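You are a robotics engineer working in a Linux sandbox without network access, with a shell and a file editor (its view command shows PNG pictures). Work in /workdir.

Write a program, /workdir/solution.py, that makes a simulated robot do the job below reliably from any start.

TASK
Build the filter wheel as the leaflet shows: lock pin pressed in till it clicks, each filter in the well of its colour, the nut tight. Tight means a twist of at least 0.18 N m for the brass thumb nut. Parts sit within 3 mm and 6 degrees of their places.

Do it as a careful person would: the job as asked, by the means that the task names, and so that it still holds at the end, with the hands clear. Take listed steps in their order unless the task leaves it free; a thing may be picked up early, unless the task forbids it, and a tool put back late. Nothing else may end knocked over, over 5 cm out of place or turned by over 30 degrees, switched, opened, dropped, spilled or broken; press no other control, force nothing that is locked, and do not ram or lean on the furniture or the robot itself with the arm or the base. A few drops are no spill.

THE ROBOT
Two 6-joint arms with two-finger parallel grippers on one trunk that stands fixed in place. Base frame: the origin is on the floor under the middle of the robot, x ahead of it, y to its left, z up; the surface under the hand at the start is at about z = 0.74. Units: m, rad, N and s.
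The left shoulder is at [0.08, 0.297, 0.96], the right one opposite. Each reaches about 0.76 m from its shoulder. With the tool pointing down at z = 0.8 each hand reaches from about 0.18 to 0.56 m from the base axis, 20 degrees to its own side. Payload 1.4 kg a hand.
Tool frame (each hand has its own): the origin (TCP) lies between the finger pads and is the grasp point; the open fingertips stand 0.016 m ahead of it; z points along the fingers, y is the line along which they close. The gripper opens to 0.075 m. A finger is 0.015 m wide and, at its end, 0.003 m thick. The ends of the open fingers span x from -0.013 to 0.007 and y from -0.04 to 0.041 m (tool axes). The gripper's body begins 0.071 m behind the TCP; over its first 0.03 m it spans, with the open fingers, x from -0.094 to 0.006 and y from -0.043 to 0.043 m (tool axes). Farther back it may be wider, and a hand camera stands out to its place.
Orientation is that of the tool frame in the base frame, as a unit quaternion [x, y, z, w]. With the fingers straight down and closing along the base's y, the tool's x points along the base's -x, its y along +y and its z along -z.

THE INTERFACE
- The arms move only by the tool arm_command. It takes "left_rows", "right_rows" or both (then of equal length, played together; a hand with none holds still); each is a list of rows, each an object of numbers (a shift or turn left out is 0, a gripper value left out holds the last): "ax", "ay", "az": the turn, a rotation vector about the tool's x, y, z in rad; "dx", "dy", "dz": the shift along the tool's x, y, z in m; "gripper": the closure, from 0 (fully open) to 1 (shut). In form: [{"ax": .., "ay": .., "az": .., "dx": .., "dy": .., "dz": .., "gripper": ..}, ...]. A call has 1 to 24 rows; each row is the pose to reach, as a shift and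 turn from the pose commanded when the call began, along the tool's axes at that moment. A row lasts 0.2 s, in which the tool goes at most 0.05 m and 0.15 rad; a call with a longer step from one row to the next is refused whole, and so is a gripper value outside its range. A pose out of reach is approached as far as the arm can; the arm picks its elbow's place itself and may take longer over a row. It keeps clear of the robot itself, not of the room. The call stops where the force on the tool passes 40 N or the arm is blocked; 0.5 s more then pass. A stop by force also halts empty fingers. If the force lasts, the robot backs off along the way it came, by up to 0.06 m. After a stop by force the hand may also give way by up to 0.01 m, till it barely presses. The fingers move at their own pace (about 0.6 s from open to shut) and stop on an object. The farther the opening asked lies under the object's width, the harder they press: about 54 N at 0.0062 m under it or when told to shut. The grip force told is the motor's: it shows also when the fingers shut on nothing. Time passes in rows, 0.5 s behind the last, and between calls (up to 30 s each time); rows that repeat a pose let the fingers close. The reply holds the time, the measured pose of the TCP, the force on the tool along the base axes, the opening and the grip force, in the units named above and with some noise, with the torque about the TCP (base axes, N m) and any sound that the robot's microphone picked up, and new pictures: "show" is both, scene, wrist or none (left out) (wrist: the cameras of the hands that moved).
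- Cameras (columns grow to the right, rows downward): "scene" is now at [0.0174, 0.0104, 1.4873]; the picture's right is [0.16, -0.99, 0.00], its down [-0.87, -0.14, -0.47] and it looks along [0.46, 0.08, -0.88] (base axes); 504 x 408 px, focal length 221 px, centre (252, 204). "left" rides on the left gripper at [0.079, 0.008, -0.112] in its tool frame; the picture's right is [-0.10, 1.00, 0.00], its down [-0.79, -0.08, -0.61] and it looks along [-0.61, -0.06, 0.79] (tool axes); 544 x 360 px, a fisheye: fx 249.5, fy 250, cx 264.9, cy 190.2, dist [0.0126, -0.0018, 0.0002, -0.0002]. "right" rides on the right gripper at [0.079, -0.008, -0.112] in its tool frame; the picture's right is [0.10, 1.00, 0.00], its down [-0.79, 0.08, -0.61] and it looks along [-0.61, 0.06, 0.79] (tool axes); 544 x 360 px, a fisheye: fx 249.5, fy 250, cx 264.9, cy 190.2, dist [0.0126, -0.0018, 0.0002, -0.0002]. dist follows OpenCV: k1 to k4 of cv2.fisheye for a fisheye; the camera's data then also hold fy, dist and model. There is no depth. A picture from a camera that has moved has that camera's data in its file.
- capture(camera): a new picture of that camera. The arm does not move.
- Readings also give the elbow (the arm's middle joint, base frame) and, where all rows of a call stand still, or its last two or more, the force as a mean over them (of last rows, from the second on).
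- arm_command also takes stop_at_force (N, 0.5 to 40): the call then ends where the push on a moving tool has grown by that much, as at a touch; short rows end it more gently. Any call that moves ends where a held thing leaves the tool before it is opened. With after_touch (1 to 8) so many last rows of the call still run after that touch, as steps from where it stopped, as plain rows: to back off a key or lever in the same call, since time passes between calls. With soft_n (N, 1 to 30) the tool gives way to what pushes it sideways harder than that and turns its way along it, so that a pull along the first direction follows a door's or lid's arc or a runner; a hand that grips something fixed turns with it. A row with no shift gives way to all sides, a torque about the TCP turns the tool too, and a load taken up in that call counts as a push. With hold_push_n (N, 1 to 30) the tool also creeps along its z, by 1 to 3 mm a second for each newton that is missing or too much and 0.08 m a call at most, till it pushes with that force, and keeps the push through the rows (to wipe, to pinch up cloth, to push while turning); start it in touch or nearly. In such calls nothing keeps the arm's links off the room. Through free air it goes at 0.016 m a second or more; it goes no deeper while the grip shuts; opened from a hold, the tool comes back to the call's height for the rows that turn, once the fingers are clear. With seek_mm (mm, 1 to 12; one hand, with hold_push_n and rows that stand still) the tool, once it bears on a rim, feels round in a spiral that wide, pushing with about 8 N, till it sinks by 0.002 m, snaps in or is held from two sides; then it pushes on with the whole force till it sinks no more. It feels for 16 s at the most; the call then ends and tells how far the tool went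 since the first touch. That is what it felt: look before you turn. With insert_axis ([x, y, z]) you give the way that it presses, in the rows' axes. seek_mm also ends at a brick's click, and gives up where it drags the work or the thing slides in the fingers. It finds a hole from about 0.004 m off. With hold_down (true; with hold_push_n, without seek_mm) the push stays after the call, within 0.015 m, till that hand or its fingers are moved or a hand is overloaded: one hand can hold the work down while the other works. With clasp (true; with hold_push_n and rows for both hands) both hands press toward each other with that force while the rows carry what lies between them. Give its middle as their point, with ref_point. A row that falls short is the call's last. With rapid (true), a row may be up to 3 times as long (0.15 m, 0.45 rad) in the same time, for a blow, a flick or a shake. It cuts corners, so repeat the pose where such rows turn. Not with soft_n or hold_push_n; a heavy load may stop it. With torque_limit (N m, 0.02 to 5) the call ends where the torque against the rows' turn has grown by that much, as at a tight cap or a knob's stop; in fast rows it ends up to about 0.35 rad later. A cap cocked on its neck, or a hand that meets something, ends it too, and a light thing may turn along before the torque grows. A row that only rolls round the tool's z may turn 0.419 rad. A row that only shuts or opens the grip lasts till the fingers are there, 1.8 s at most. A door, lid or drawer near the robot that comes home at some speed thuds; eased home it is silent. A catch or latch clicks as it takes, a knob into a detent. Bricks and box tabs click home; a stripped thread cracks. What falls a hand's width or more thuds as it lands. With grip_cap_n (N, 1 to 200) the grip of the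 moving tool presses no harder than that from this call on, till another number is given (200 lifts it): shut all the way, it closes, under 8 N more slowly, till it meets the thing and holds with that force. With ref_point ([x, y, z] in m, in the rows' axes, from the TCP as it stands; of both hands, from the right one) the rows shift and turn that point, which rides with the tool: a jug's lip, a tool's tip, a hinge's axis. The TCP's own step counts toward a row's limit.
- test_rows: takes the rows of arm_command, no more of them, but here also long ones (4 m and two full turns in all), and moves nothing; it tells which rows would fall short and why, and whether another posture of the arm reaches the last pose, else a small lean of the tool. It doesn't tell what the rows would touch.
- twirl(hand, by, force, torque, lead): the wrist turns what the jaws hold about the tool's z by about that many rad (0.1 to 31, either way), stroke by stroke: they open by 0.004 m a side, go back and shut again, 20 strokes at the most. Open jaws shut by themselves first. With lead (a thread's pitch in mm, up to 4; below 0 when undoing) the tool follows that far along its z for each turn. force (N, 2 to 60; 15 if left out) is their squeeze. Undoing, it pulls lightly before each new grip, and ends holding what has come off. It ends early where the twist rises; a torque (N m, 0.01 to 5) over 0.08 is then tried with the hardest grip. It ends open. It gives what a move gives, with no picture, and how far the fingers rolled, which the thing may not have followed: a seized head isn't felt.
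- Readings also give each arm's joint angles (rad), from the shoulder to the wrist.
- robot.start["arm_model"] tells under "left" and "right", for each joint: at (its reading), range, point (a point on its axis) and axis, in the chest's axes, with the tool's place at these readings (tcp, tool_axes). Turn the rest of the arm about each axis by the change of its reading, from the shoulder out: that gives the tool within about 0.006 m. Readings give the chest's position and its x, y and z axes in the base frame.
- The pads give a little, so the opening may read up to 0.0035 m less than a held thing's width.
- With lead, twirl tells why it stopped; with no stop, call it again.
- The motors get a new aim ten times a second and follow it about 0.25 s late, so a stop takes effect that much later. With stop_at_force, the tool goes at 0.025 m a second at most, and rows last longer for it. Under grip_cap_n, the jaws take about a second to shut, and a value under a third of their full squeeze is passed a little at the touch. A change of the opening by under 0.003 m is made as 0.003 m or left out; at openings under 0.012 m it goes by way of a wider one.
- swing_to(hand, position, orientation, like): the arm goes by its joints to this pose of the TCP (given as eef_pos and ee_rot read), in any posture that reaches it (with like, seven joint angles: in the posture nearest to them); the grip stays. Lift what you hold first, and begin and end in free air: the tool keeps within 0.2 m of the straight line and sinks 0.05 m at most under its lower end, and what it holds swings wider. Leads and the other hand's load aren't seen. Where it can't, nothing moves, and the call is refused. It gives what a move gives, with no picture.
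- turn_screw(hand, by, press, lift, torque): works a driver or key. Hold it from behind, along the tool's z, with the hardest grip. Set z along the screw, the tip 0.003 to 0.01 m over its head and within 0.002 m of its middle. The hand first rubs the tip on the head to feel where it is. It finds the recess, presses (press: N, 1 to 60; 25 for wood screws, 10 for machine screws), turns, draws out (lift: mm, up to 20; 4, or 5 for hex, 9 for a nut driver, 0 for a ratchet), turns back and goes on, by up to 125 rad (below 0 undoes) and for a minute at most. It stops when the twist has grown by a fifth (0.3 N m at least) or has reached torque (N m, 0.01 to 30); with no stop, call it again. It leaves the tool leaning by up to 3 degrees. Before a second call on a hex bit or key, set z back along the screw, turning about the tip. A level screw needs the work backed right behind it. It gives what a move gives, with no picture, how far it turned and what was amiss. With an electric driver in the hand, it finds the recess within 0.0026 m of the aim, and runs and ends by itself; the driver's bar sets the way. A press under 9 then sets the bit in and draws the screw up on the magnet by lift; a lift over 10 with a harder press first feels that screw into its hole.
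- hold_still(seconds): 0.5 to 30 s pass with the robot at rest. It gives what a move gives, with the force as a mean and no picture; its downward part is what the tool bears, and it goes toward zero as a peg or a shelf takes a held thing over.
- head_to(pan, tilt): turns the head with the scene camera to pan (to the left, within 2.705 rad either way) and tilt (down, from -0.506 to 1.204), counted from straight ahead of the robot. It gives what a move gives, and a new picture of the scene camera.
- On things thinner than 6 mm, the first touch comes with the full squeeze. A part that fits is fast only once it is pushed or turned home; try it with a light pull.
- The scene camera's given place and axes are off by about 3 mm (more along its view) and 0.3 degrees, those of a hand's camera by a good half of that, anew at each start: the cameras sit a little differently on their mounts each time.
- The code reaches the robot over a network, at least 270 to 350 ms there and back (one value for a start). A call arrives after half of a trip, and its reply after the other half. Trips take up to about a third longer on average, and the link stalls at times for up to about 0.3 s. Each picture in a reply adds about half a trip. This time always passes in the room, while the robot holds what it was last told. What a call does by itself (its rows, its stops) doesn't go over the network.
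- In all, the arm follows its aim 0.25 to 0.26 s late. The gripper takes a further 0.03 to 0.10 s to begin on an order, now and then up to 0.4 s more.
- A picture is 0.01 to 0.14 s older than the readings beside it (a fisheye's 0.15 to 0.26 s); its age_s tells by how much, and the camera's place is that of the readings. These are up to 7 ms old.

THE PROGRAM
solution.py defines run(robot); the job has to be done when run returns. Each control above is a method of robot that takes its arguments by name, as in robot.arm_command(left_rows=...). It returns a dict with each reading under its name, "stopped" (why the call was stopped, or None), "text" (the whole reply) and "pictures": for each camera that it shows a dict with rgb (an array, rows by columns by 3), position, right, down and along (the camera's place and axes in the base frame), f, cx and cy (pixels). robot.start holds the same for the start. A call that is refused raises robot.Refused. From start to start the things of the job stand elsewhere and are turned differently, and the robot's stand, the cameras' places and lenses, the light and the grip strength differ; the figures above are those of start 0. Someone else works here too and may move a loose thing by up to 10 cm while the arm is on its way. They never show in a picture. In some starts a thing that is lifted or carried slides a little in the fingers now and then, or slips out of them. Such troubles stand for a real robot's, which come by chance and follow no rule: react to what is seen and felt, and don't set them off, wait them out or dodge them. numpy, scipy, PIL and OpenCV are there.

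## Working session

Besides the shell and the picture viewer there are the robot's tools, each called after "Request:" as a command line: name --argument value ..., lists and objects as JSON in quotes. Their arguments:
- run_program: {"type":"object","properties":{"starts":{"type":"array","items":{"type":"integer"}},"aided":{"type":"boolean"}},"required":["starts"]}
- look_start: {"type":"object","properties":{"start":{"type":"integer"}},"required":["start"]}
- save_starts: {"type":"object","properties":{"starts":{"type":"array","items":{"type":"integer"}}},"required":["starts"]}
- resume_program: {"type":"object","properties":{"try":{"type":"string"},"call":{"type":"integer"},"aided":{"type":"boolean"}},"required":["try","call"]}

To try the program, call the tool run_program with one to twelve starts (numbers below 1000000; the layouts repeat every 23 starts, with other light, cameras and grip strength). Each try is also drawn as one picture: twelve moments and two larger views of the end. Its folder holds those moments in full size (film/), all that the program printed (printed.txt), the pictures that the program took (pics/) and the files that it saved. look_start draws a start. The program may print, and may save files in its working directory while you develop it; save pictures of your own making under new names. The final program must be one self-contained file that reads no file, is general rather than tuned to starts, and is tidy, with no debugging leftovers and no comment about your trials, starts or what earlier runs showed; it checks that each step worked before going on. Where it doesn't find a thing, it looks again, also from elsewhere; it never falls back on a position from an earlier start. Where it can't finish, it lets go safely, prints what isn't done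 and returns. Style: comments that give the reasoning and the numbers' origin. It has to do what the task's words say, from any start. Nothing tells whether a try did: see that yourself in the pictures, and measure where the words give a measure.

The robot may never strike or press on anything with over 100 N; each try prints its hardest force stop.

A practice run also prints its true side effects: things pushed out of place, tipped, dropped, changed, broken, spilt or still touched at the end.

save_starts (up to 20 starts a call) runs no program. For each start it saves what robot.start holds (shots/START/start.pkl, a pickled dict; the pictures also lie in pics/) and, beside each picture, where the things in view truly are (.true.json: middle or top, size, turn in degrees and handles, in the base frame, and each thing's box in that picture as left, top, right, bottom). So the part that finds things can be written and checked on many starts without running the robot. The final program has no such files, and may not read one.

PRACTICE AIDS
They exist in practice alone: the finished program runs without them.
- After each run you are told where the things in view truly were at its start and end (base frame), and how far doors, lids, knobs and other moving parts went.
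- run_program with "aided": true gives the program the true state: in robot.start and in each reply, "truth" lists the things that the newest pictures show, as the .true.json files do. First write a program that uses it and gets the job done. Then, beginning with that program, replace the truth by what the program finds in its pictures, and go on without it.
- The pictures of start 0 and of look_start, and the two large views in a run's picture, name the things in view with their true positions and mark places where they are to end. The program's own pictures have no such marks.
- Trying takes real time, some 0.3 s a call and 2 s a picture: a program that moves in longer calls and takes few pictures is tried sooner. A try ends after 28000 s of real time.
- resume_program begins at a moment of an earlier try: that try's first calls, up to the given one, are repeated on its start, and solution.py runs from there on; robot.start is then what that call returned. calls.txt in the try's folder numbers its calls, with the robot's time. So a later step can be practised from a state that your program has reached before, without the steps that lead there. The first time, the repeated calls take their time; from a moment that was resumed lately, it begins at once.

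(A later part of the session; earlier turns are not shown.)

```bash
cd /workdir && ls && wc -l src/*.py dev/*.py && cat src/a_geom.py src/b_shapes.py
```

```text
L
build.sh
dev
pics
runs
shots
solution.py
src
start0
tmp
tools_view.py
   156 src/a_geom.py
   189 src/b_shapes.py
   546 src/c_vision.py
   123 src/d_arm.py
    50 src/e_plan.py
  1064 dev/core.py
   110 dev/dv.py
    35 dev/edge.py
    59 dev/ex.py
    14 dev/mont.py
    10 dev/show.py
    87 dev/xlib.py
  2443 total
import itertools

import cv2
import numpy as np
from scipy.optimize import linear_sum_assignment
from scipy.spatial.transform import Rotation

MM = 1e-3
DEG = np.pi / 180
TABLE = 0.74
EX, EY, EZ = np.eye(3)
DOWN = np.diag([-1.0, 1.0, -1.0])       # fingers straight down, closing along the base's y


class Trouble(Exception):
    """A step did not work out."""


# ---------------------------------------------------------------- geometry

def rot(vector):
    return cv2.Rodrigues(np.asarray(vector, float))[0]


def rotvec(R):
    return Rotation.from_matrix(R).as_rotvec()


def unit(v):
    return v / (np.linalg.norm(v, axis=-1, keepdims=True) + 1e-12)


def skew(v):
    return np.array([[0, -v[2], v[1]], [v[2], 0, -v[0]], [-v[1], v[0], 0]])


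def wrap(angle):
    return (angle + np.pi) % (2 * np.pi) - np.pi


def heading(v):
    return np.arctan2(v[1], v[0])


def pitch(v):
    return np.arctan2(v[0], v[2])


def polar(radius, angle, z=0.0):
    return np.array([radius * np.cos(angle), radius * np.sin(angle), z])


def attitude(yaw, lean):
    """Tool axes for fingers that lean from the vertical toward the direction yaw.

    With a positive lean the hand's camera is on the low side."""
    return rot(yaw * EZ) @ rot(-lean * EY) @ DOWN


class Lens:
    """Pinhole or OpenCV fisheye projection, in the camera's axes."""

    def __init__(self, picture):
        self.f = np.array([picture['f'], picture.get('fy', picture['f'])], float)
        self.centre = np.array([picture['cx'], picture['cy']], float)
        self.bend = None if picture.get('dist') is None else [*picture['dist'][::-1], 1.0]

    def project(self, points):
        if self.bend is None:
            return points[..., :2] / np.maximum(points[..., 2:], MM) * self.f + self.centre
        off = np.linalg.norm(points[..., :2], axis=-1, keepdims=True) + 1e-12
        angle = np.arctan2(off, points[..., 2:])
        return points[..., :2] * angle * np.polyval(self.bend, angle ** 2) / off * self.f + self.centre

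    def rays(self, pixels):
        flat = (pixels - self.centre) / self.f
        off = np.linalg.norm(flat, axis=-1, keepdims=True) + 1e-12
        if self.bend is None:
            angle = np.arctan(off)
        else:
            angle = off
            for _ in range(3):
                angle = off / np.polyval(self.bend, angle ** 2)
        return np.concatenate([flat / off * np.sin(angle), np.cos(angle)], -1)


class Chain:
    """Kinematics of one arm, from robot.start['arm_model']."""

    JOINTS = [0, 1, 3, 4, 5, 6]         # the third of the seven readings is no real joint
    BEND = 0.36     # with a straighter elbow its friction would read as the 40 N that stop a call

    def __init__(self, start, side):
        model = start['arm_model'][side]
        origin, axes = np.array(start['chest position']), np.array(start['chest axes']).T
        self.home = np.array(model['at'])[self.JOINTS]
        self.low, self.high = np.array(model['range'])[self.JOINTS].T
        self.points = np.array(model['point'])[self.JOINTS] @ axes.T + origin
        self.axes = unit(np.array(model['axis'])[self.JOINTS] @ axes.T)
        self.tcp = axes @ model['tcp'] + origin
        self.tool = Rotation.from_matrix(axes @ np.array(model['tool_axes']).T).as_matrix()
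        self.shoulder = self.points[0]
        rest = self.home.copy()
        rest[0] -= heading(np.cross(self.axes[1], EZ)) / self.axes[0, 2]
        rest[4] -= np.arcsin(self.axes[5] @ self.axes[3]) / (np.cross(self.axes[4], self.axes[5]) @ self.axes[3])
        rest[5] = 0
        p, R, J, points = self.forward(rest)
        axes = J[3:].T
        wrist = points[5] + axes[5] * (axes[5] @ (points[4] - points[5]))
        self.rest = rest, R, axes, points, wrist, R.T @ (wrist - p)

    def forward(self, q):
        """Tool place, tool axes, 6 x 6 Jacobian, and a point on each joint's axis."""
        R, shift = np.eye(3), np.zeros(3)
        axes, points = np.empty((6, 3)), np.empty((6, 3))
        for i in range(6):
            axes[i], points[i] = R @ self.axes[i], R @ self.points[i] + shift
            R = R @ rot(self.axes[i] * (q[i] - self.home[i]))
            shift = points[i] - R @ self.points[i]
        p = R @ self.tcp + shift
        return p, R @ self.tool, np.hstack([np.cross(axes, p - points), axes]).T, points

    def inverse(self, p, R, bend=BEND):
        """Joint angles, elbow up, for a tool pose, and their margin: how far they are from a stop
        in rad, or from the end of the reach in dm; negative if the pose is out of reach.

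        The arm is a base turn, three pitch joints in one plane, and a yaw and a roll joint whose
        axes meet. All is reckoned from a rest pose that has that plane along the base's x."""
        rest, tool, axes, points, wrist, in_tool = self.rest
        target = p + R @ in_tool - self.shoulder
        back = rot(-heading(target) * EZ)
        turn = back @ R @ tool.T
        roll_axis = turn @ axes[5]
        swivel = np.arcsin(np.clip(roll_axis[1] / np.cross(axes[4], axes[5])[1], -1, 1))
        dip = wrap(pitch(roll_axis) - pitch(axes[5]))
        roll = cv2.Rodrigues(rot(-swivel * axes[4]) @ rot(-dip * EY) @ turn)[0].ravel() @ axes[5]
        span = back @ target + self.shoulder - rot(dip * EY) @ (wrist - points[3]) - points[1]
        upper, fore = points[2] - points[1], points[3] - points[2]
        a, b, c = (np.hypot(v[0], v[2]) for v in (upper, fore, span))
        spare = np.sqrt(a * a + b * b + 2 * a * b * np.cos(bend)) - c
        c += min(spare, 0)
        lift, drop = np.arccos(np.clip([(a * a + c * c - b * b) / (2 * a * c),
                                        (b * b + c * c - a * a) / (2 * b * c)], -1, 1))
        first, second = pitch(span) - lift - pitch(upper), pitch(span) + drop - pitch(fore)
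        q = rest + [heading(target) * axes[0, 2], first, second - first, dip - second, swivel, roll]
        return q, min(10 * spare, np.min(q - self.low), np.min(self.high - q))

    def loads(self, q):
        """Each joint's torque from 1 kg at the elbow, at the wrist and in the hand, in N m."""
        p, R, J, points = self.forward(q)
        torque = np.zeros(6)
        for place, carriers in ((points[2], 2), (points[3], 3), (p + R @ [-0.04, 0, -0.13], 6)):
            moments = np.cross(place - points[:carriers], -9.81 * EZ)
            torque[:carriers] += np.sum(J[3:, :carriers].T * moments, axis=1)
        return torque


# ---------------------------------------------------------------- shapes
#
# Sizes are in mm, each part with its origin in the middle of its underside. They are the
# parts' own, as measured with the hand cameras. Colours are linear RGB over the table's.

BLACK, GREY, STEEL = (0.05, 0.05, 0.05), (0.38, 0.4, 0.46), (1.3, 1.33, 1.4)
WHITE, BRASS, SLATE = (1.9, 1.95, 2.05), (0.6, 0.36, 0.04), (0.115, 0.125, 0.155)
GLOW, DARK = (1.7, 1.5, 0.7), (0.08, 0.08, 0.08)
TINTS = {'purple': (0.4, 0.13, 0.85), 'blue': (0.085, 0.31, 1.25), 'green': (0.07, 0.65, 0.19),
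         'yellow': (1.6, 1.18, 0.06), 'orange': (1.6, 0.48, 0.07), 'red': (1.18, 0.08, 0.075)}
# The wells lie on a 52 mm circle, at these angles from the turret's tab.
WELLS = {name: polar(52 * MM, angle * DEG) for name, angle in
         dict(purple=210, blue=150, green=90, yellow=30, orange=330, red=270).items()}
WINDOW = np.array([0, -52, 38]) * MM
SOCKET = np.array([88, 0, 38]) * MM


class Tube:
    """An upright cylinder, perhaps with holes (x, y, radius) right through it."""

    def __init__(self, colour, radius, low, high, at=(0, 0), bore=0, holes=(), bevel=0.0,
                 edges='top foot wall bore'):
        self.colour, self.edges = np.array(colour), edges.split()
        self.radius, self.low, self.high, self.bevel = np.array([radius, low, high, bevel]) * MM
        self.at, self.bore = np.array([*at[:2], 0]) * MM, bore * MM
        self.holes = [np.array(hole) * MM for hole in ([(*at[:2], bore)] if bore else holes)]
        self.middle = self.at + EZ * (self.low + self.high) / 2
        self.span = np.hypot(self.radius, (self.high - self.low) / 2)

    @staticmethod
    def chord(origin, rays, x, y, radius):
        """Where rays enter and leave an endless upright cylinder (NaN for a miss)."""
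        offset, flat = origin[:2] - (x, y), rays[:, :2]
        a, b = np.sum(flat * flat, axis=1) + 1e-12, flat @ offset
        square = b * b - a * (offset @ offset - radius ** 2)
        root = np.sqrt(np.where(square > 0, square, np.nan))
        return (-b - root) / a, (-b + root) / a

    def hit(self, origin, rays):
        """Distance along each ray (inf for a miss) and the surface's normal there."""
        faces = (np.array([[self.low], [self.high]]) - origin[2]) / (rays[:, 2] + 1e-12)
        enter, leave = self.chord(origin, rays, *self.at[:2], self.radius)
        near, far = np.maximum(enter, faces.min(0)), np.minimum(leave, faces.max(0))
        outward = (origin + near[:, None] * rays - self.at) * [1, 1, 0] / self.radius
        normals = np.where((near > enter)[:, None], -np.sign(rays[:, 2:]) * EZ, outward)
        for hole in self.holes:
            enter, leave = self.chord(origin, rays, *hole)
            inside = (enter < near) & (near < leave)
            near = np.where(inside, leave, near)
            normals[inside] = -0.8 * EZ     # little light gets into a hole
        return np.where((near < far) & (near > 0), near, np.inf), normals

    def curves(self, step):
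        """Edges as (points, tangents, outward directions, radius of rounding)."""
        rims = (('top', self.radius - self.bevel, self.high - self.bevel, 1, 1, self.bevel),
                ('foot', self.radius - self.bevel, self.low + self.bevel, 1, -1, self.bevel),
                ('bore', self.bore, self.high, -1, 1, 0))
        for name, radius, z, out, up, rounding in rims:
            if name in self.edges and radius > 0:
                count = int(np.clip(2 * np.pi * radius / step, 8, 80))
                angles = (np.arange(count) + 0.5) * 2 * np.pi / count
                radial = np.c_[np.cos(angles), np.sin(angles), 0 * angles]
                yield (self.at + radius * radial + z * EZ, np.cross(EZ, radial),
                       unit(out * radial + up * EZ), rounding, name)
        if 'wall' in self.edges:
            for sense in (1, -1):
                yield line(self.at + (self.low + self.bevel) * EZ,
                           self.at + (self.high - self.bevel) * EZ, step, None, self.radius,
                           'wall', sense)

    def gap(self, points):
        """Distance of points from the solid, holes not counted; negative inside."""
        out = np.linalg.norm((points - self.at)[:, :2], axis=1) - self.radius
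        up = np.maximum(self.low - points[:, 2], points[:, 2] - self.high)
        return np.hypot(np.maximum(out, 0), np.maximum(up, 0)) + np.minimum(np.maximum(out, up), 0)


def line(a, b, step, outward, rounding, name, sense=1):
    count = int(np.clip(np.linalg.norm(b - a) / step, 1, 30))
    points = a + np.outer((np.arange(count) + 0.5) / count, b - a)
    tangents = np.tile(sense * unit(b - a), (count, 1))
    return points, tangents, None if outward is None else np.tile(outward, (count, 1)), rounding, name


class Block:
    """A convex solid: all points with normal . point <= offset for each (normal, offset)."""

    def __init__(self, colour, planes, middle, span, lines=()):
        planes = np.array(planes, float)
        planes /= np.linalg.norm(planes[:, :3], axis=1, keepdims=True)
        self.colour, self.normals, self.offsets = np.array(colour), planes[:, :3], planes[:, 3] * MM
        self.middle, self.span, self.lines = np.array(middle) * MM, span * MM, lines

    def hit(self, origin, rays):
        slope = rays @ self.normals.T + 1e-12
        reach = (self.offsets - self.normals @ origin) / slope
        entries = np.where(slope < 0, reach, -np.inf)
        near, far = entries.max(1), np.where(slope > 0, reach, np.inf).min(1)
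        return np.where((near < far) & (near > 0), near, np.inf), self.normals[entries.argmax(1)]

    def curves(self, step):
        for k, (a, b, outward, rounding) in enumerate(self.lines):
            yield line(np.array(a) * MM, np.array(b) * MM, step, unit(np.array(outward, float)),
                       rounding * MM, k)

    def gap(self, points):
        beyond = points @ self.normals.T - self.offsets
        return beyond.max(1)


def box(colour, low, high, rounding=None):
    """An upright box; with a radius of rounding its twelve edges can be fitted to a picture."""
    low, high = np.array(low, float), np.array(high, float)
    middle, half, lines = (low + high) / 2, (high - low) / 2, []
    if rounding is not None:
        for axis, signs in itertools.product(range(3), itertools.product((-1, 1), repeat=2)):
            outward, along = np.insert(signs, axis, 0), np.eye(3)[axis] * (half[axis] - 2 * rounding)
            centre = middle + outward * (half - rounding)
            lines.append((centre - along, centre + along, outward, rounding))
    planes = np.vstack([np.c_[np.eye(3), high], -np.c_[np.eye(3), low]])
    return Block(colour, planes, middle, np.linalg.norm(half), lines)


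def cell(tint):
    return [Tube(BLACK, 15.95, 0, 14.8, bevel=0.3),
            Tube(tint, 15.96, 5, 10.8, edges='top'),
            Tube(tint, 13.05, 14.8, 15.1, edges='top')]


def leaflet():
    """An A3 sheet that leans back by 30 degrees, with its pictures as dark patches."""
    up, back = np.array([0.5, 0, 0.866]), np.array([0.866, 0, -0.5])

    def patch(shade, left, right, low, high, proud=0.3, deep=0):
        planes = [(*up, high), (*-up, -low), (*EY, -left), (*-EY, right), (*-back, proud), (*back, deep)]
        middle = up * (low + high) / 2 - EY * (left + right) / 2
        return Block((shade,) * 3, planes, middle, np.hypot(right - left, high - low) / 2 + deep)

    return [patch(1.4, -212, 212, 0, 303, proud=0, deep=6),
            patch(0.2, -145, -60, 22, 72), patch(0.25, 62, 142, 9, 74),
            patch(0.5, -190, -120, 105, 148), patch(0.55, -102, 199, 92, 130),
            patch(0.15, -194, -117, 193, 237), patch(0.5, -93, 172, 190, 232),
            patch(0.6, -206, 0, 272, 292)]


SHAPES = {
    'floor': [box((np.nan,) * 3, (-1500, -1500, -2), (0, 1500, -1))],   # masks what lies off the table
    'leaflet': leaflet(),
    'lamp': [box(SLATE, (-100, -88, 1.4), (104, 88, 38), rounding=4),
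             Tube(STEEL, 22.1, 38, 41, at=WINDOW / MM, bore=18.5, edges='top'),
             Tube(GLOW, 18.5, 38, 38.2, at=WINDOW / MM, edges=''),
             Tube(WHITE, 8.85, 38, 51, at=SOCKET / MM, bore=3.1, edges='top wall bore'),
             Tube(SLATE, 5, 38, 86, edges=''),
             Tube(GREY, 3, 86, 104, edges='')],
    'turret': [Tube(GREY, 78, 0.4, 4.2, holes=[(*well[:2] / MM, 14) for well in WELLS.values()],
                    edges='top foot'),
               Tube(GREY, 10.5, 0.4, 4.1, at=SOCKET / MM, bore=3.5, edges='top foot'),
               Tube(GREY, 15, 4.2, 34, bore=5.5, edges='top wall bore'),
               *[Tube(TINTS[name], 20.4, 4.2, 9, at=well / MM, bore=16.5, edges='top foot bore')
                 for name, well in WELLS.items()]],
    'collar': [Tube(BRASS, 12, 0, 14, bore=5.5, bevel=0.3, edges='top foot wall')],
    'diffuser': [Tube(WHITE, 17.7, 0, 11.9, edges='top')],
    'pin': [Tube(TINTS['red'], 7, 14, 34, bevel=0.8), Tube(GREY, 2.5, 0, 14, edges='wall')],
    'holder': [Tube(SLATE, 24, 0, 2.5, edges='top foot'), Tube(SLATE, 20, 2.5, 20, bore=4, edges='top wall')],
    **{name: cell(tint) for name, tint in TINTS.items()},
    'keeper': [Tube(BLACK, 39.1, 0, 2, bore=15.5, edges='top foot'), Tube(BLACK, 19.5, 2, 14, bore=15.5)],
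    'washer': [Tube(WHITE, 17.85, 0, 10, bore=3.4, edges='top bore')],
    'nut': [Tube(BRASS, 14.1, 0, 15, bore=3.1, bevel=0.3, edges='top wall bore')],
}


def hand_shape(opening):
    """The two wedge fingers and the gripper's body, in the tool's axes."""
    solids, half = [], opening / 2 / MM
    for s in (-1, 1):
        common = [(1, 0, 0, 6.6), (0, -s, 0, -half), (0, 0, 1, 16.8), (0, 0, -1, 75),
                  (-1, 0, 0.895, 19.3), (0, s, 0, half + 24)]
        corners = [(-34, 1.1, -16.5), (-6.9, -0.5, 13.8), (6, 0, 16.85), (6.6, 2.7, 17.1),
                   (6.65, 7.67, -11.2), (6.8, 20.4, -42)]
        corners = [(x, s * (half + y), z) for x, y, z in corners]
        outline = [(a, b, out, 0) for a, b, out in
                   zip(corners, corners[1:], [(0, -s, 0), (0, -s, 0), EZ, (0, s, 0), (0, s, 0)])]
        middle = (-30, s * (half + 10), -35)
        solids += [Block(DARK, common + [(0, s, 0.176, half + 5.7)], middle, 70, outline),
                   Block(DARK, common + [(0, s, 0.412, half + 3.1)], middle, 70)]
    # The body is marked as of unknown colour, which masks it in the pictures.
    return solids + [box((np.nan,) * 3, (-94, -max(half + 30, 55), -200), (9, max(half + 30, 55), -57))]
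```

```bash
cd /workdir && cat src/d_arm.py src/e_plan.py
```

```text
# ---------------------------------------------------------------- moving an arm

def hull(opening):
    """Spheres (x, y, z, radius) that trace the outside of a hand, in the tool's axes."""
    half, spheres = opening / 2 / MM, []
    for z in (16.8, 13.8, 8, 1, -6, -14, -23, -33, -45, -57):
        thick = max(5.7 - 0.176 * z, 3.1 - 0.412 * z)
        back = 6 if z > 14 else 0.895 * z - 19.3
        for x in np.linspace(back, 6.6, 2 + int((6.6 - back) / 9)):
            spheres += [(x, s * y, z, 0) for s in (-1, 1) for y in (half, half + thick)]
    # The body as the task gives it; behind it the camera on its bracket, and the wrist.
    spheres += itertools.product(np.linspace(-82, -6, 5), np.linspace(-33, 33, 4), (-83, -103), [14])
    spheres += [(x, y, z, r) for x, z, r in ((82, -114, 24), (50, -125, 22), (20, -125, 22)) for y in (-8, 8)]
    spheres += [(-44, 0, z, 55) for z in (-150, -190, -230)]
    return np.array(spheres) * MM


class Arm:
    """Drives one hand. The poses that it is given are true ones, as the belief has them."""

    CRUISE = TABLE + 0.15       # a held turret hangs 2 cm lower, and the spindle is 104 mm tall
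    # Measured on the arms: each joint's stiffness in N m/rad, and how far its aim must lead before
    # it breaks loose, in rad, signed so that a shake of all of them barely moves the tool.
    STIFF = np.array([40, 80, 80, 10, 10, 10])
    STICK = np.array([4, 12, -12, 8, 5, 5]) * 1e-3

    def __init__(self, robot, world, side):
        self.robot, self.world, self.side = robot, world, side
        self.hand = world.hands[side]
        self.chain = self.hand.chain
        self.aim = self.hand.q.copy()       # the commanded pose, as joint angles
        self.seen = {}

    def take(self, reply):
        self.hand.read(reply)
        self.reply = reply
        picture = (reply.get('pictures') or {}).get(self.side)
        if picture:
            self.view = View(picture, self.hand.camera)
            self.seen = self.world.observe(self.view)
        return reply

    def send(self, path, opening=None, look=False, **options):
        """Play a list of joint vectors, one a row."""
        # A fisheye picture is up to 0.26 s old and the arm 0.26 s late: two rows let it settle.
        path = list(path) + [path[-1]] * 2 * look
        for first in range(0, len(path), 24):
            p, R = self.chain.forward(self.aim)[:2]
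            rows = []
            for q in path[first:first + 24]:
                place, axes = self.chain.forward(q)[:2]
                step = np.r_[(place - p) @ R, rotvec(R.T @ axes)]
                rows.append(dict(zip(('dx', 'dy', 'dz', 'ax', 'ay', 'az'), step.tolist())))
            if opening is not None:
                rows[0]['gripper'] = float(np.clip(1 - opening / 0.075, 0, 1))
            show = {'show': 'wrist'} if look and first + 24 >= len(path) else {}
            reply = self.take(self.robot.arm_command(**{self.side + '_rows': rows}, **show, **options))
            self.aim = q
            if reply['stopped']:
                self.aim = self.hand.q.copy()
                break
        return reply

    def anchor(self):
        """In free air: make the commanded pose known again, by naming it outright."""
        self.aim = np.clip(self.hand.q, self.chain.low + 0.01, self.chain.high - 0.01)
        p, R = self.chain.forward(self.aim)[:2]
        self.take(self.robot.swing_to(hand=self.side, position=p.tolist(), like=np.insert(self.aim, 2, 0).tolist(),
                                      orientation=Rotation.from_matrix(R).as_quat().tolist()))

    def joints(self, p, R):
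        return np.clip(self.hand.joints_for(p, R)[0], self.chain.low + 0.01, self.chain.high - 0.01)

    def paced(self, corners, stride):
        """Rows from the aim through these joint vectors, none longer than stride."""
        corners = np.array([self.aim, *corners])
        poses = [self.chain.forward(q)[:2] for q in corners]
        # A row may turn three times as many rad as it may go metres.
        costs = [max(np.linalg.norm(b[0] - a[0]), np.linalg.norm(rotvec(a[1].T @ b[1])) / 3) + 1e-9
                 for a, b in zip(poses, poses[1:])]
        way = np.r_[0, np.cumsum(costs)]
        marks = np.linspace(0, way[-1], 2 + int(way[-1] / stride))[1:]
        return list(np.array([np.interp(marks, way, column) for column in corners.T]).T)

    def straight(self, start, end):
        (p, R), turn = start, rotvec(end[1] @ start[1].T)
        count = 1 + int(max(np.linalg.norm(end[0] - p) / 0.02, np.linalg.norm(turn) / 0.08))
        return [self.joints(p + (end[0] - p) * k, rot(turn * k) @ R) for k in np.linspace(0, 1, count + 1)[1:]]

    def move(self, p, R, stride=0.02, **options):
        """Go along a straight line."""
        return self.send(self.paced(self.straight(self.hand.pose(), (p, R)), stride), **options)

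    def easing(self, p, R):
        """Rows that end right at a pose close by: a shake that dies away leaves no joint stuck
        short of its aim."""
        goal = self.joints(p, R)
        return [goal + (self.aim - goal) * max(0, 1 - (k + 1) / 5) + 2 * self.STICK * (-1) ** k * (1 - k / 12)
                for k in range(13)]

    def pushing(self, q, force, torque=np.zeros(3)):
        """The aim that makes the soft joints push on something that holds them at q."""
        return q + self.chain.forward(q)[2].T @ np.r_[force, torque] / self.STIFF

    def travel(self, p, R, **options):
        """Rise, go round the shoulder at a height that clears everything, and come down."""
        ends = [self.hand.pose(), (p, R)]
        tops = [(np.r_[place[:2], max(place[2], self.CRUISE)], axes) for place, axes in ends]
        corners = self.straight(ends[0], tops[0])
        first, last = corners[-1], self.joints(*tops[1])
        for k in np.linspace(0, 1, 2 + int(np.abs(last - first).max() / 0.1))[1:]:
            place, axes = self.hand.pose_at(first + k * (last - first))
            place[2] = tops[0][0][2] + k * (tops[1][0][2] - tops[0][0][2])
            corners.append(self.joints(place, axes))
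        return self.send(self.paced(corners + self.straight(tops[1], ends[1]), 0.035), **options)

    def park(self):
        """Swing out to the arm's own side, out of the head camera's view of the table."""
        away = 50 * DEG * np.sign(self.chain.shoulder[1])
        p, R = self.chain.shoulder * [1, 1, 0] + polar(0.27, away, 1.0), attitude(away, 0)
        self.travel(p, R)


# ---------------------------------------------------------------- choosing a grip

# Width in the jaws, and how far above the part's underside the fingers end (mm): high enough
# to stay clear of the rims and flanges around the part when it is in its place.
GRIPS = dict(collar=(24, 2), diffuser=(35.4, 4), turret=(30, 12), keeper=(39, 3.5),
             washer=(35.7, 1), nut=(28, 2), **{name: (32, 6) for name in TINTS})
PLAY = 5 * MM                           # between each open finger and the part
TIP = np.array([6.6, 0, 16.8]) * MM     # the corner of a finger that reaches farthest


def grip_pose(name, origin, yaw, lean):
    """The tool's pose for holding an upright part that has its origin there.

    The pads' tips are wedges. The part's axis goes where they overlap it most, also 2 mm off."""
    R, ahead = attitude(yaw, lean), np.interp(lean, (0, 50 * DEG), (5, -1.5))
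    return origin + polar(-ahead, yaw, GRIPS[name][1]) * MM - R @ TIP, R


def clearance(world, p, R, opening, *apart):
    """Least distance of a hand with this pose from the table and from what is on it."""
    spheres = hull(opening)
    points = p + spheres[:, :3] @ R.T
    room = np.minimum(world.room(points, *apart), points[:, 2] - world.table.pose()[0][2] + 2 * MM)
    return np.min(room - spheres[:, 3])


def best_yaw(arm, part, origin, lean, play):
    """(merit, yaw) of the best way for an arm to stand at a part with this lean, or None."""
    radial, options = heading(origin - arm.chain.shoulder), []
    for yaw in np.arange(-110, 111, 10) * DEG:
        p, R = grip_pose(part.name, origin, radial + yaw, lean)
        margin = arm.hand.joints_for(p, R)[1]
        if margin > 0.05:
            room = clearance(arm.world, p, R, GRIPS[part.name][0] * MM + 2 * play, part)
            if room > 1 * MM:
                options.append((min(margin, 0.5) + min(room, 8 * MM) * 100 - 0.1 * abs(yaw), radial + yaw))
    return max(options, default=None)


def plan(arms, part, goal):
    """The arm, the lean and the yaws at both ends for carrying a part in one go, or None."""
    options = []
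    for arm, lean in itertools.product(arms, np.array([0, 10, 20, 30, 40, 45, 50]) * DEG):
        here = best_yaw(arm, part, part.pose()[0], lean, PLAY)
        there = here and best_yaw(arm, part, goal, lean, 3 * MM)
        if there:
            options.append((here[0] + there[0] - lean, arm, lean, here[1], there[1]))
    return max(options, key=lambda option: option[0])[1:] if options else None
```

```bash
cd /workdir && sed -n 1,290p src/c_vision.py
```

```text
# ---------------------------------------------------------------- what is where
#
# One Kalman filter holds the errors of all poses: parts, cameras, and the arms' joints. The
# pictures then place the parts relative to the real fingers, whatever the motors read.

class Belief:
    def __init__(self):
        self.x, self.P = np.zeros(0), np.zeros((0, 0))

    def add(self, spread):
        slot = np.arange(len(spread)) + len(self.x)
        self.x, self.P = np.pad(self.x, (0, len(slot))), np.pad(self.P, (0, len(slot)))
        self.loosen(slot, spread)
        return slot

    def loosen(self, slot, spread):
        self.P[slot, slot] += np.square(spread)

    def fade(self, slot, keep, spread):
        """Keep only a share of what is known about these errors."""
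        self.x[slot] *= keep
        self.P[slot] *= np.reshape(keep, (-1, 1))
        self.P[:, slot] *= keep
        self.loosen(slot, np.sqrt(1 - np.square(keep)) * spread)

    def solve(self, prior, H, miss, weight):
        """One Gauss-Newton step on the measurements and the prior; gives the new covariance."""
        weighted = H.T * weight
        P = np.linalg.solve(np.eye(len(prior)) + self.P @ weighted @ H, self.P)
        self.x = prior + P @ (weighted @ (miss + H @ (self.x - prior)))
        return (P + P.T) / 2


def spreads(side, up, tilt, turn):
    """Standard deviations of a pose, from mm and degrees."""
    return np.array([side * MM, side * MM, up * MM, tilt * DEG, tilt * DEG, turn * DEG])


class Frame:
    """A pose relative to a parent frame (None: the base), with six errors in the belief."""

    def __init__(self, belief, parent, p, R, spread):
        self.belief, self.slot = belief, belief.add(np.zeros(6))
        self.put(parent, p, R, spread)

    def put(self, parent, p, R, spread):
        self.parent, self.p, self.R = parent, np.array(p, float), R
        self.belief.fade(self.slot, np.zeros(6), spread)

    def local(self):
        error = self.belief.x[self.slot]
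        return self.p + error[:3], rot(error[3:]) @ self.R

    def pose(self):
        p, R = self.local()
        if self.parent is None:
            return p, R
        origin, axes = self.parent.pose()
        return origin + axes @ p, axes @ R

    def point(self, offset):
        p, R = self.pose()
        return p + R @ offset

    def jacobian(self, at):
        """How each error shifts (rows 0-2) and turns (3-5) a point that rides on this frame."""
        if self.parent is None:
            J, axes = np.zeros((6, len(self.belief.x))), np.eye(3)
        else:
            J, axes = self.parent.jacobian(at), self.parent.pose()[1]
        J[:3, self.slot[:3]] = J[3:, self.slot[3:]] = axes
        J[:3, self.slot[3:]] = -skew(at - self.pose()[0]) @ axes
        return J

    def attach(self, parent, spread):
        """From now on ride on another frame, from the present pose and with what is known of it."""
        (p, R), (origin, axes) = self.pose(), parent.pose()
        change = np.eye(len(self.belief.x))
        change[self.slot] = np.kron(np.eye(2), axes.T) @ (self.jacobian(p) - parent.jacobian(p))
        self.belief.P = change @ self.belief.P @ change.T
        self.belief.x[self.slot] = 0
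        self.parent, self.p, self.R = parent, axes.T @ (p - origin), axes.T @ R
        self.belief.loosen(self.slot, spread)


class Body(Frame):
    """A part: a frame with a shape."""

    def __init__(self, belief, name):
        super().__init__(belief, None, np.zeros(3), np.eye(3), np.zeros(6))
        self.name, self.solids, self.known = name, SHAPES[name], False
        self.middle = self.solids[0].middle
        self.span = max(np.linalg.norm(s.middle - self.middle) + s.span for s in self.solids)
        self.loose = np.zeros(6)        # how it can get out of place where it is now


class Hand:
    """The true pose of a tool. The arm's mount is off a little, and each joint is off from its
    reading by a constant, by a sag that goes with its load, and by a rest that changes as the
    arm moves (play, mostly)."""

    OFFSET = np.array([12, 18, 18, 45, 30, 50]) * 1e-3      # the 2 to 6 degrees sit in the wrist
    SAG = np.array([0, 0.4, 1.8, 8, 1, 0]) * 1e-3           # rad per N m of Chain.loads
    REST = np.array([2.5, 1.5, 2.5, 2.5, 1.5, 1.5]) * 1e-3
    name = 'hand'

    def __init__(self, belief, start, side):
        self.belief, self.side, self.chain = belief, side, Chain(start, side)
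        self.slot = belief.add(np.r_[self.OFFSET, 0.5 * self.SAG + 5e-4, self.REST])
        self.mount = Frame(belief, None, self.chain.shoulder, np.eye(3),
                           np.array([10 * MM, 4 * MM, 4 * MM, 0.005, 0.015, 0]))
        # At the start the tool's pose is known from the arm's model, to more digits than it reads.
        self.q, picture = self.chain.home, start['pictures'][side]
        self.lens_at = self.chain.tool.T @ (picture['position'] - self.chain.tcp)
        self.lens_axes = self.chain.tool.T @ camera_axes(picture)
        self.camera = Frame(belief, self, self.lens_at, self.lens_axes, spreads(1.6, 1.8, 0.15, 0.15))
        self.middle, self.span = np.array([-0.02, 0, -0.03]), 0.2
        self.read(start)

    def read(self, reply):
        # Angles and quaternion come rounded to about 0.1 degrees; a picture's axes are finer.
        picture = (reply.get('pictures') or {}).get(self.side)
        angles = np.array(reply[self.side + '_joint angles'])[Chain.JOINTS]
        R = camera_axes(picture) @ self.lens_axes.T if picture else self.chain.forward(angles)[1]
        q = self.chain.inverse(np.array(reply[self.side + '_eef_pos']), R, bend=0)[0]
        keep = np.full(6, np.exp(-np.linalg.norm(q - self.q) / 1.0))
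        keep[0] *= np.exp(-abs(q[0] - self.q[0]) / 0.01)    # the base joint has play both ways
        self.belief.fade(self.slot[12:], keep, self.REST)
        self.q, self.torque = q, self.chain.loads(q)
        self.opening = reply[self.side + '_opening']
        self.solids = hand_shape(self.opening)

    def error(self, torque):
        offset, sag, rest = self.belief.x[self.slot].reshape(3, 6)
        return offset + (self.SAG + sag) * torque + rest

    def pose_at(self, q, torque=None):
        p, R = self.chain.forward(q + self.error(self.chain.loads(q) if torque is None else torque))[:2]
        origin, axes = self.mount.pose()
        return origin + axes @ (p - self.chain.shoulder), axes @ R

    def pose(self):
        return self.pose_at(self.q, self.torque)

    def joints_for(self, p, R):
        """The joint readings at which the tool truly has this pose, and their margin."""
        origin, axes = self.mount.pose()
        q, margin = self.chain.inverse(self.chain.shoulder + (p - origin) @ axes, axes.T @ R)
        q = q - self.error(self.chain.loads(q))
        return q, min(margin, np.min(q - self.chain.low), np.min(self.chain.high - q))

    def jacobian(self, at):
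        joints = self.chain.forward(self.q + self.error(self.torque))[2]
        joints[:3] -= skew(at - self.pose()[0]) @ joints[3:]
        J = self.mount.jacobian(at)
        J[:, self.slot] = np.hstack([joints, joints * self.torque, joints])
        return J


def camera_axes(picture):
    axes = np.array([picture['right'], picture['down'], picture['along']], float).T
    return Rotation.from_matrix(axes).as_matrix()


def cast(scene, eye, rays):
    """Trace rays into a list of (body, place, axes): distance, colour, and index of the body."""
    depth, colour = np.full(len(rays), np.inf), np.ones((len(rays), 3))
    owner = np.full(len(rays), -1)
    for k, (body, p, R) in enumerate(scene):
        origin, local = (eye - p) @ R, rays @ R
        if not passing(origin, local, body).size:
            continue
        for solid in body.solids:
            some = passing(origin, local, solid)
            if some.size:
                reach, normals = solid.hit(origin, local[some])
                first = reach < depth[some]
                some = some[first]
                depth[some], owner[some] = reach[first], k
                colour[some] = np.outer(np.interp(normals[first] @ R[2], (-1, 0, 1), (0.1, 0.35, 1)), solid.colour)
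    return depth, colour, owner


def passing(origin, rays, thing):
    """Which rays pass through a thing's bounding sphere."""
    offset = thing.middle - origin
    square = offset @ offset - thing.span ** 2
    return np.flatnonzero(rays @ offset > (np.sqrt(square) if square > 0 else -np.inf))


def sample(image, pixels, how=cv2.INTER_LINEAR):
    return cv2.remap(image, pixels.astype(np.float32), None, how, borderMode=cv2.BORDER_REPLICATE)


def features(colour):
    """Log brightness and two log colour ratios: a shadow or a colour cast only shifts them."""
    mix = np.array([[1, 1, 1], [2.5, -2.5, 0], [1.25, 1.25, -2.5]]).T / 3
    floor = 0.05 + 0.08 * colour.max(-1, keepdims=True)
    return (np.log(colour + floor) @ mix).astype(np.float32)


class View:
    """A picture, and the frame of the camera that took it."""

    def __init__(self, picture, camera):
        self.camera, self.lens = camera, Lens(picture)
        # Blur mixes light, not its code, so edges are measured in linear light.
        light = (np.asarray(picture['rgb'], np.float32) / 255) ** 2.2
        self.size = np.array(light.shape[1::-1])
        # The table is the largest bright surface; its colour serves as white.
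        flat = light[::4, ::4].reshape(-1, 3)
        ranked = flat[np.argsort(flat.sum(1))]
        white = np.median(ranked[int(0.7 * len(flat)):int(0.95 * len(flat))], axis=0)
        self.light = light / white
        self.features = features(self.light)

    def project(self, points):
        p, R = self.camera.pose()
        return self.lens.project((points - p) @ R)

    def rays(self, pixels):
        return self.lens.rays(pixels) @ self.camera.pose()[1].T

    def inside(self, pixels):
        ok = np.all((pixels > 3) & (pixels < self.size - 4), axis=-1)
        if self.lens.bend is not None:      # the fisheye's corners are black
            ok &= np.linalg.norm(pixels - self.lens.centre, axis=-1) < 258
        return ok

    def slopes(self, points):
        """Pixels per metre at these points: one 2 x 3 matrix each."""
        moved = self.project(points[:, None] + np.vstack([np.zeros(3), 1e-5 * np.eye(3)]))
        return (moved[:, 1:] - moved[:, :1]).transpose(0, 2, 1) / 1e-5

    def sensitivity(self, body, points, slopes):
        """How the belief's errors move points of a body along directions of the picture."""
        origin = body.pose()[0]
        relative = body.jacobian(origin) - self.camera.jacobian(origin)
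        return np.hstack([slopes, np.cross(points - origin, slopes)]) @ relative

    def template(self, scene, k):
        """Render the scene's k-th body with a rim of its surroundings.

        Gives the pixel grid, features, weights, and the share of the body that can be seen."""
        body, p, R = scene[k]
        eye = self.camera.pose()[0]
        ring = np.vstack([curve[0] for curve in Tube(DARK, body.span / MM, 0, 0).curves(body.span / 2)
                          if curve[4] == 'top'])
        middle = p + R @ body.middle
        toward = unit(middle - eye)
        across = unit(np.cross(toward, self.camera.pose()[1][:, 0]))
        outline = self.project(middle + ring[:, :1] * across * 1.15 + ring[:, 1:2] * np.cross(toward, across) * 1.15)
        low, high = np.maximum(outline.min(0) - 3, -30), np.minimum(outline.max(0) + 3, self.size + 30)
        if np.any(high - low < 6) or toward @ self.camera.pose()[1][:, 2] < 0:
            return None
        step = max(1, int(np.ceil(max(high - low) / 64)))
        grid = np.stack(np.meshgrid(*[np.arange(int(a), b, step) for a, b in zip(low, high)]), -1)
        rays = self.rays(grid.reshape(-1, 2))
        _, colour, owner = cast(scene, eye, rays)
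        colour, owner = colour.reshape(*grid.shape[:2], 3), owner.reshape(grid.shape[:2])
        usable = self.inside(grid) & ~np.isnan(colour[..., 0])
        own = (owner == k) & usable
        whole = np.sum(cast(scene[k:k + 1], eye, rays)[2] == 0)
        if own.sum() < 12:
            return None
        rim = 2 * int(np.clip(0.15 * np.sqrt(own.sum()), 2, 4)) + 1
        weight = cv2.dilate(own.astype(np.uint8), np.ones((rim, rim))) * usable
        hand = np.isin(owner, [i for i, thing in enumerate(scene) if thing[0].name == 'hand'])
        weight *= 1 - cv2.dilate(hand.astype(np.uint8), np.ones((3, 3)))
        looks = features(cv2.GaussianBlur(np.nan_to_num(colour), (0, 0), 0.7))
        return grid, looks, weight.astype(np.float32), own.sum() / whole

    def match(self, grid, looks, weight, reach):
        """Agreement (-1 to 1) of a template with the picture, for each shift up to reach px."""
        step = grid[0, 1, 0] - grid[0, 0, 0]
        count = int(np.ceil(reach / step))
        spans = [grid[0, 0, i] + step * np.arange(-count, grid.shape[1 - i] + count) for i in (0, 1)]
        patch = sample(self.features, np.stack(np.meshgrid(*spans), -1))
        weight = weight / (weight.sum() + 1e-6)
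        looks = looks - np.tensordot(weight, looks, 2)

        def mean(image, kernel=weight):
            return cv2.matchTemplate(image, kernel, cv2.TM_CCORR)

        variance = mean(np.sum(patch ** 2, axis=2)) - sum(mean(plane) ** 2 for plane in cv2.split(patch))
        own = np.sum(weight * np.sum(looks ** 2, axis=2))
        agreement = 2 * mean(patch, looks * weight[..., None]) / (variance + own + 1e-3)
        shifts = step * np.arange(-count, count + 1)
        return agreement, np.stack(np.meshgrid(shifts, shifts), -1)
```

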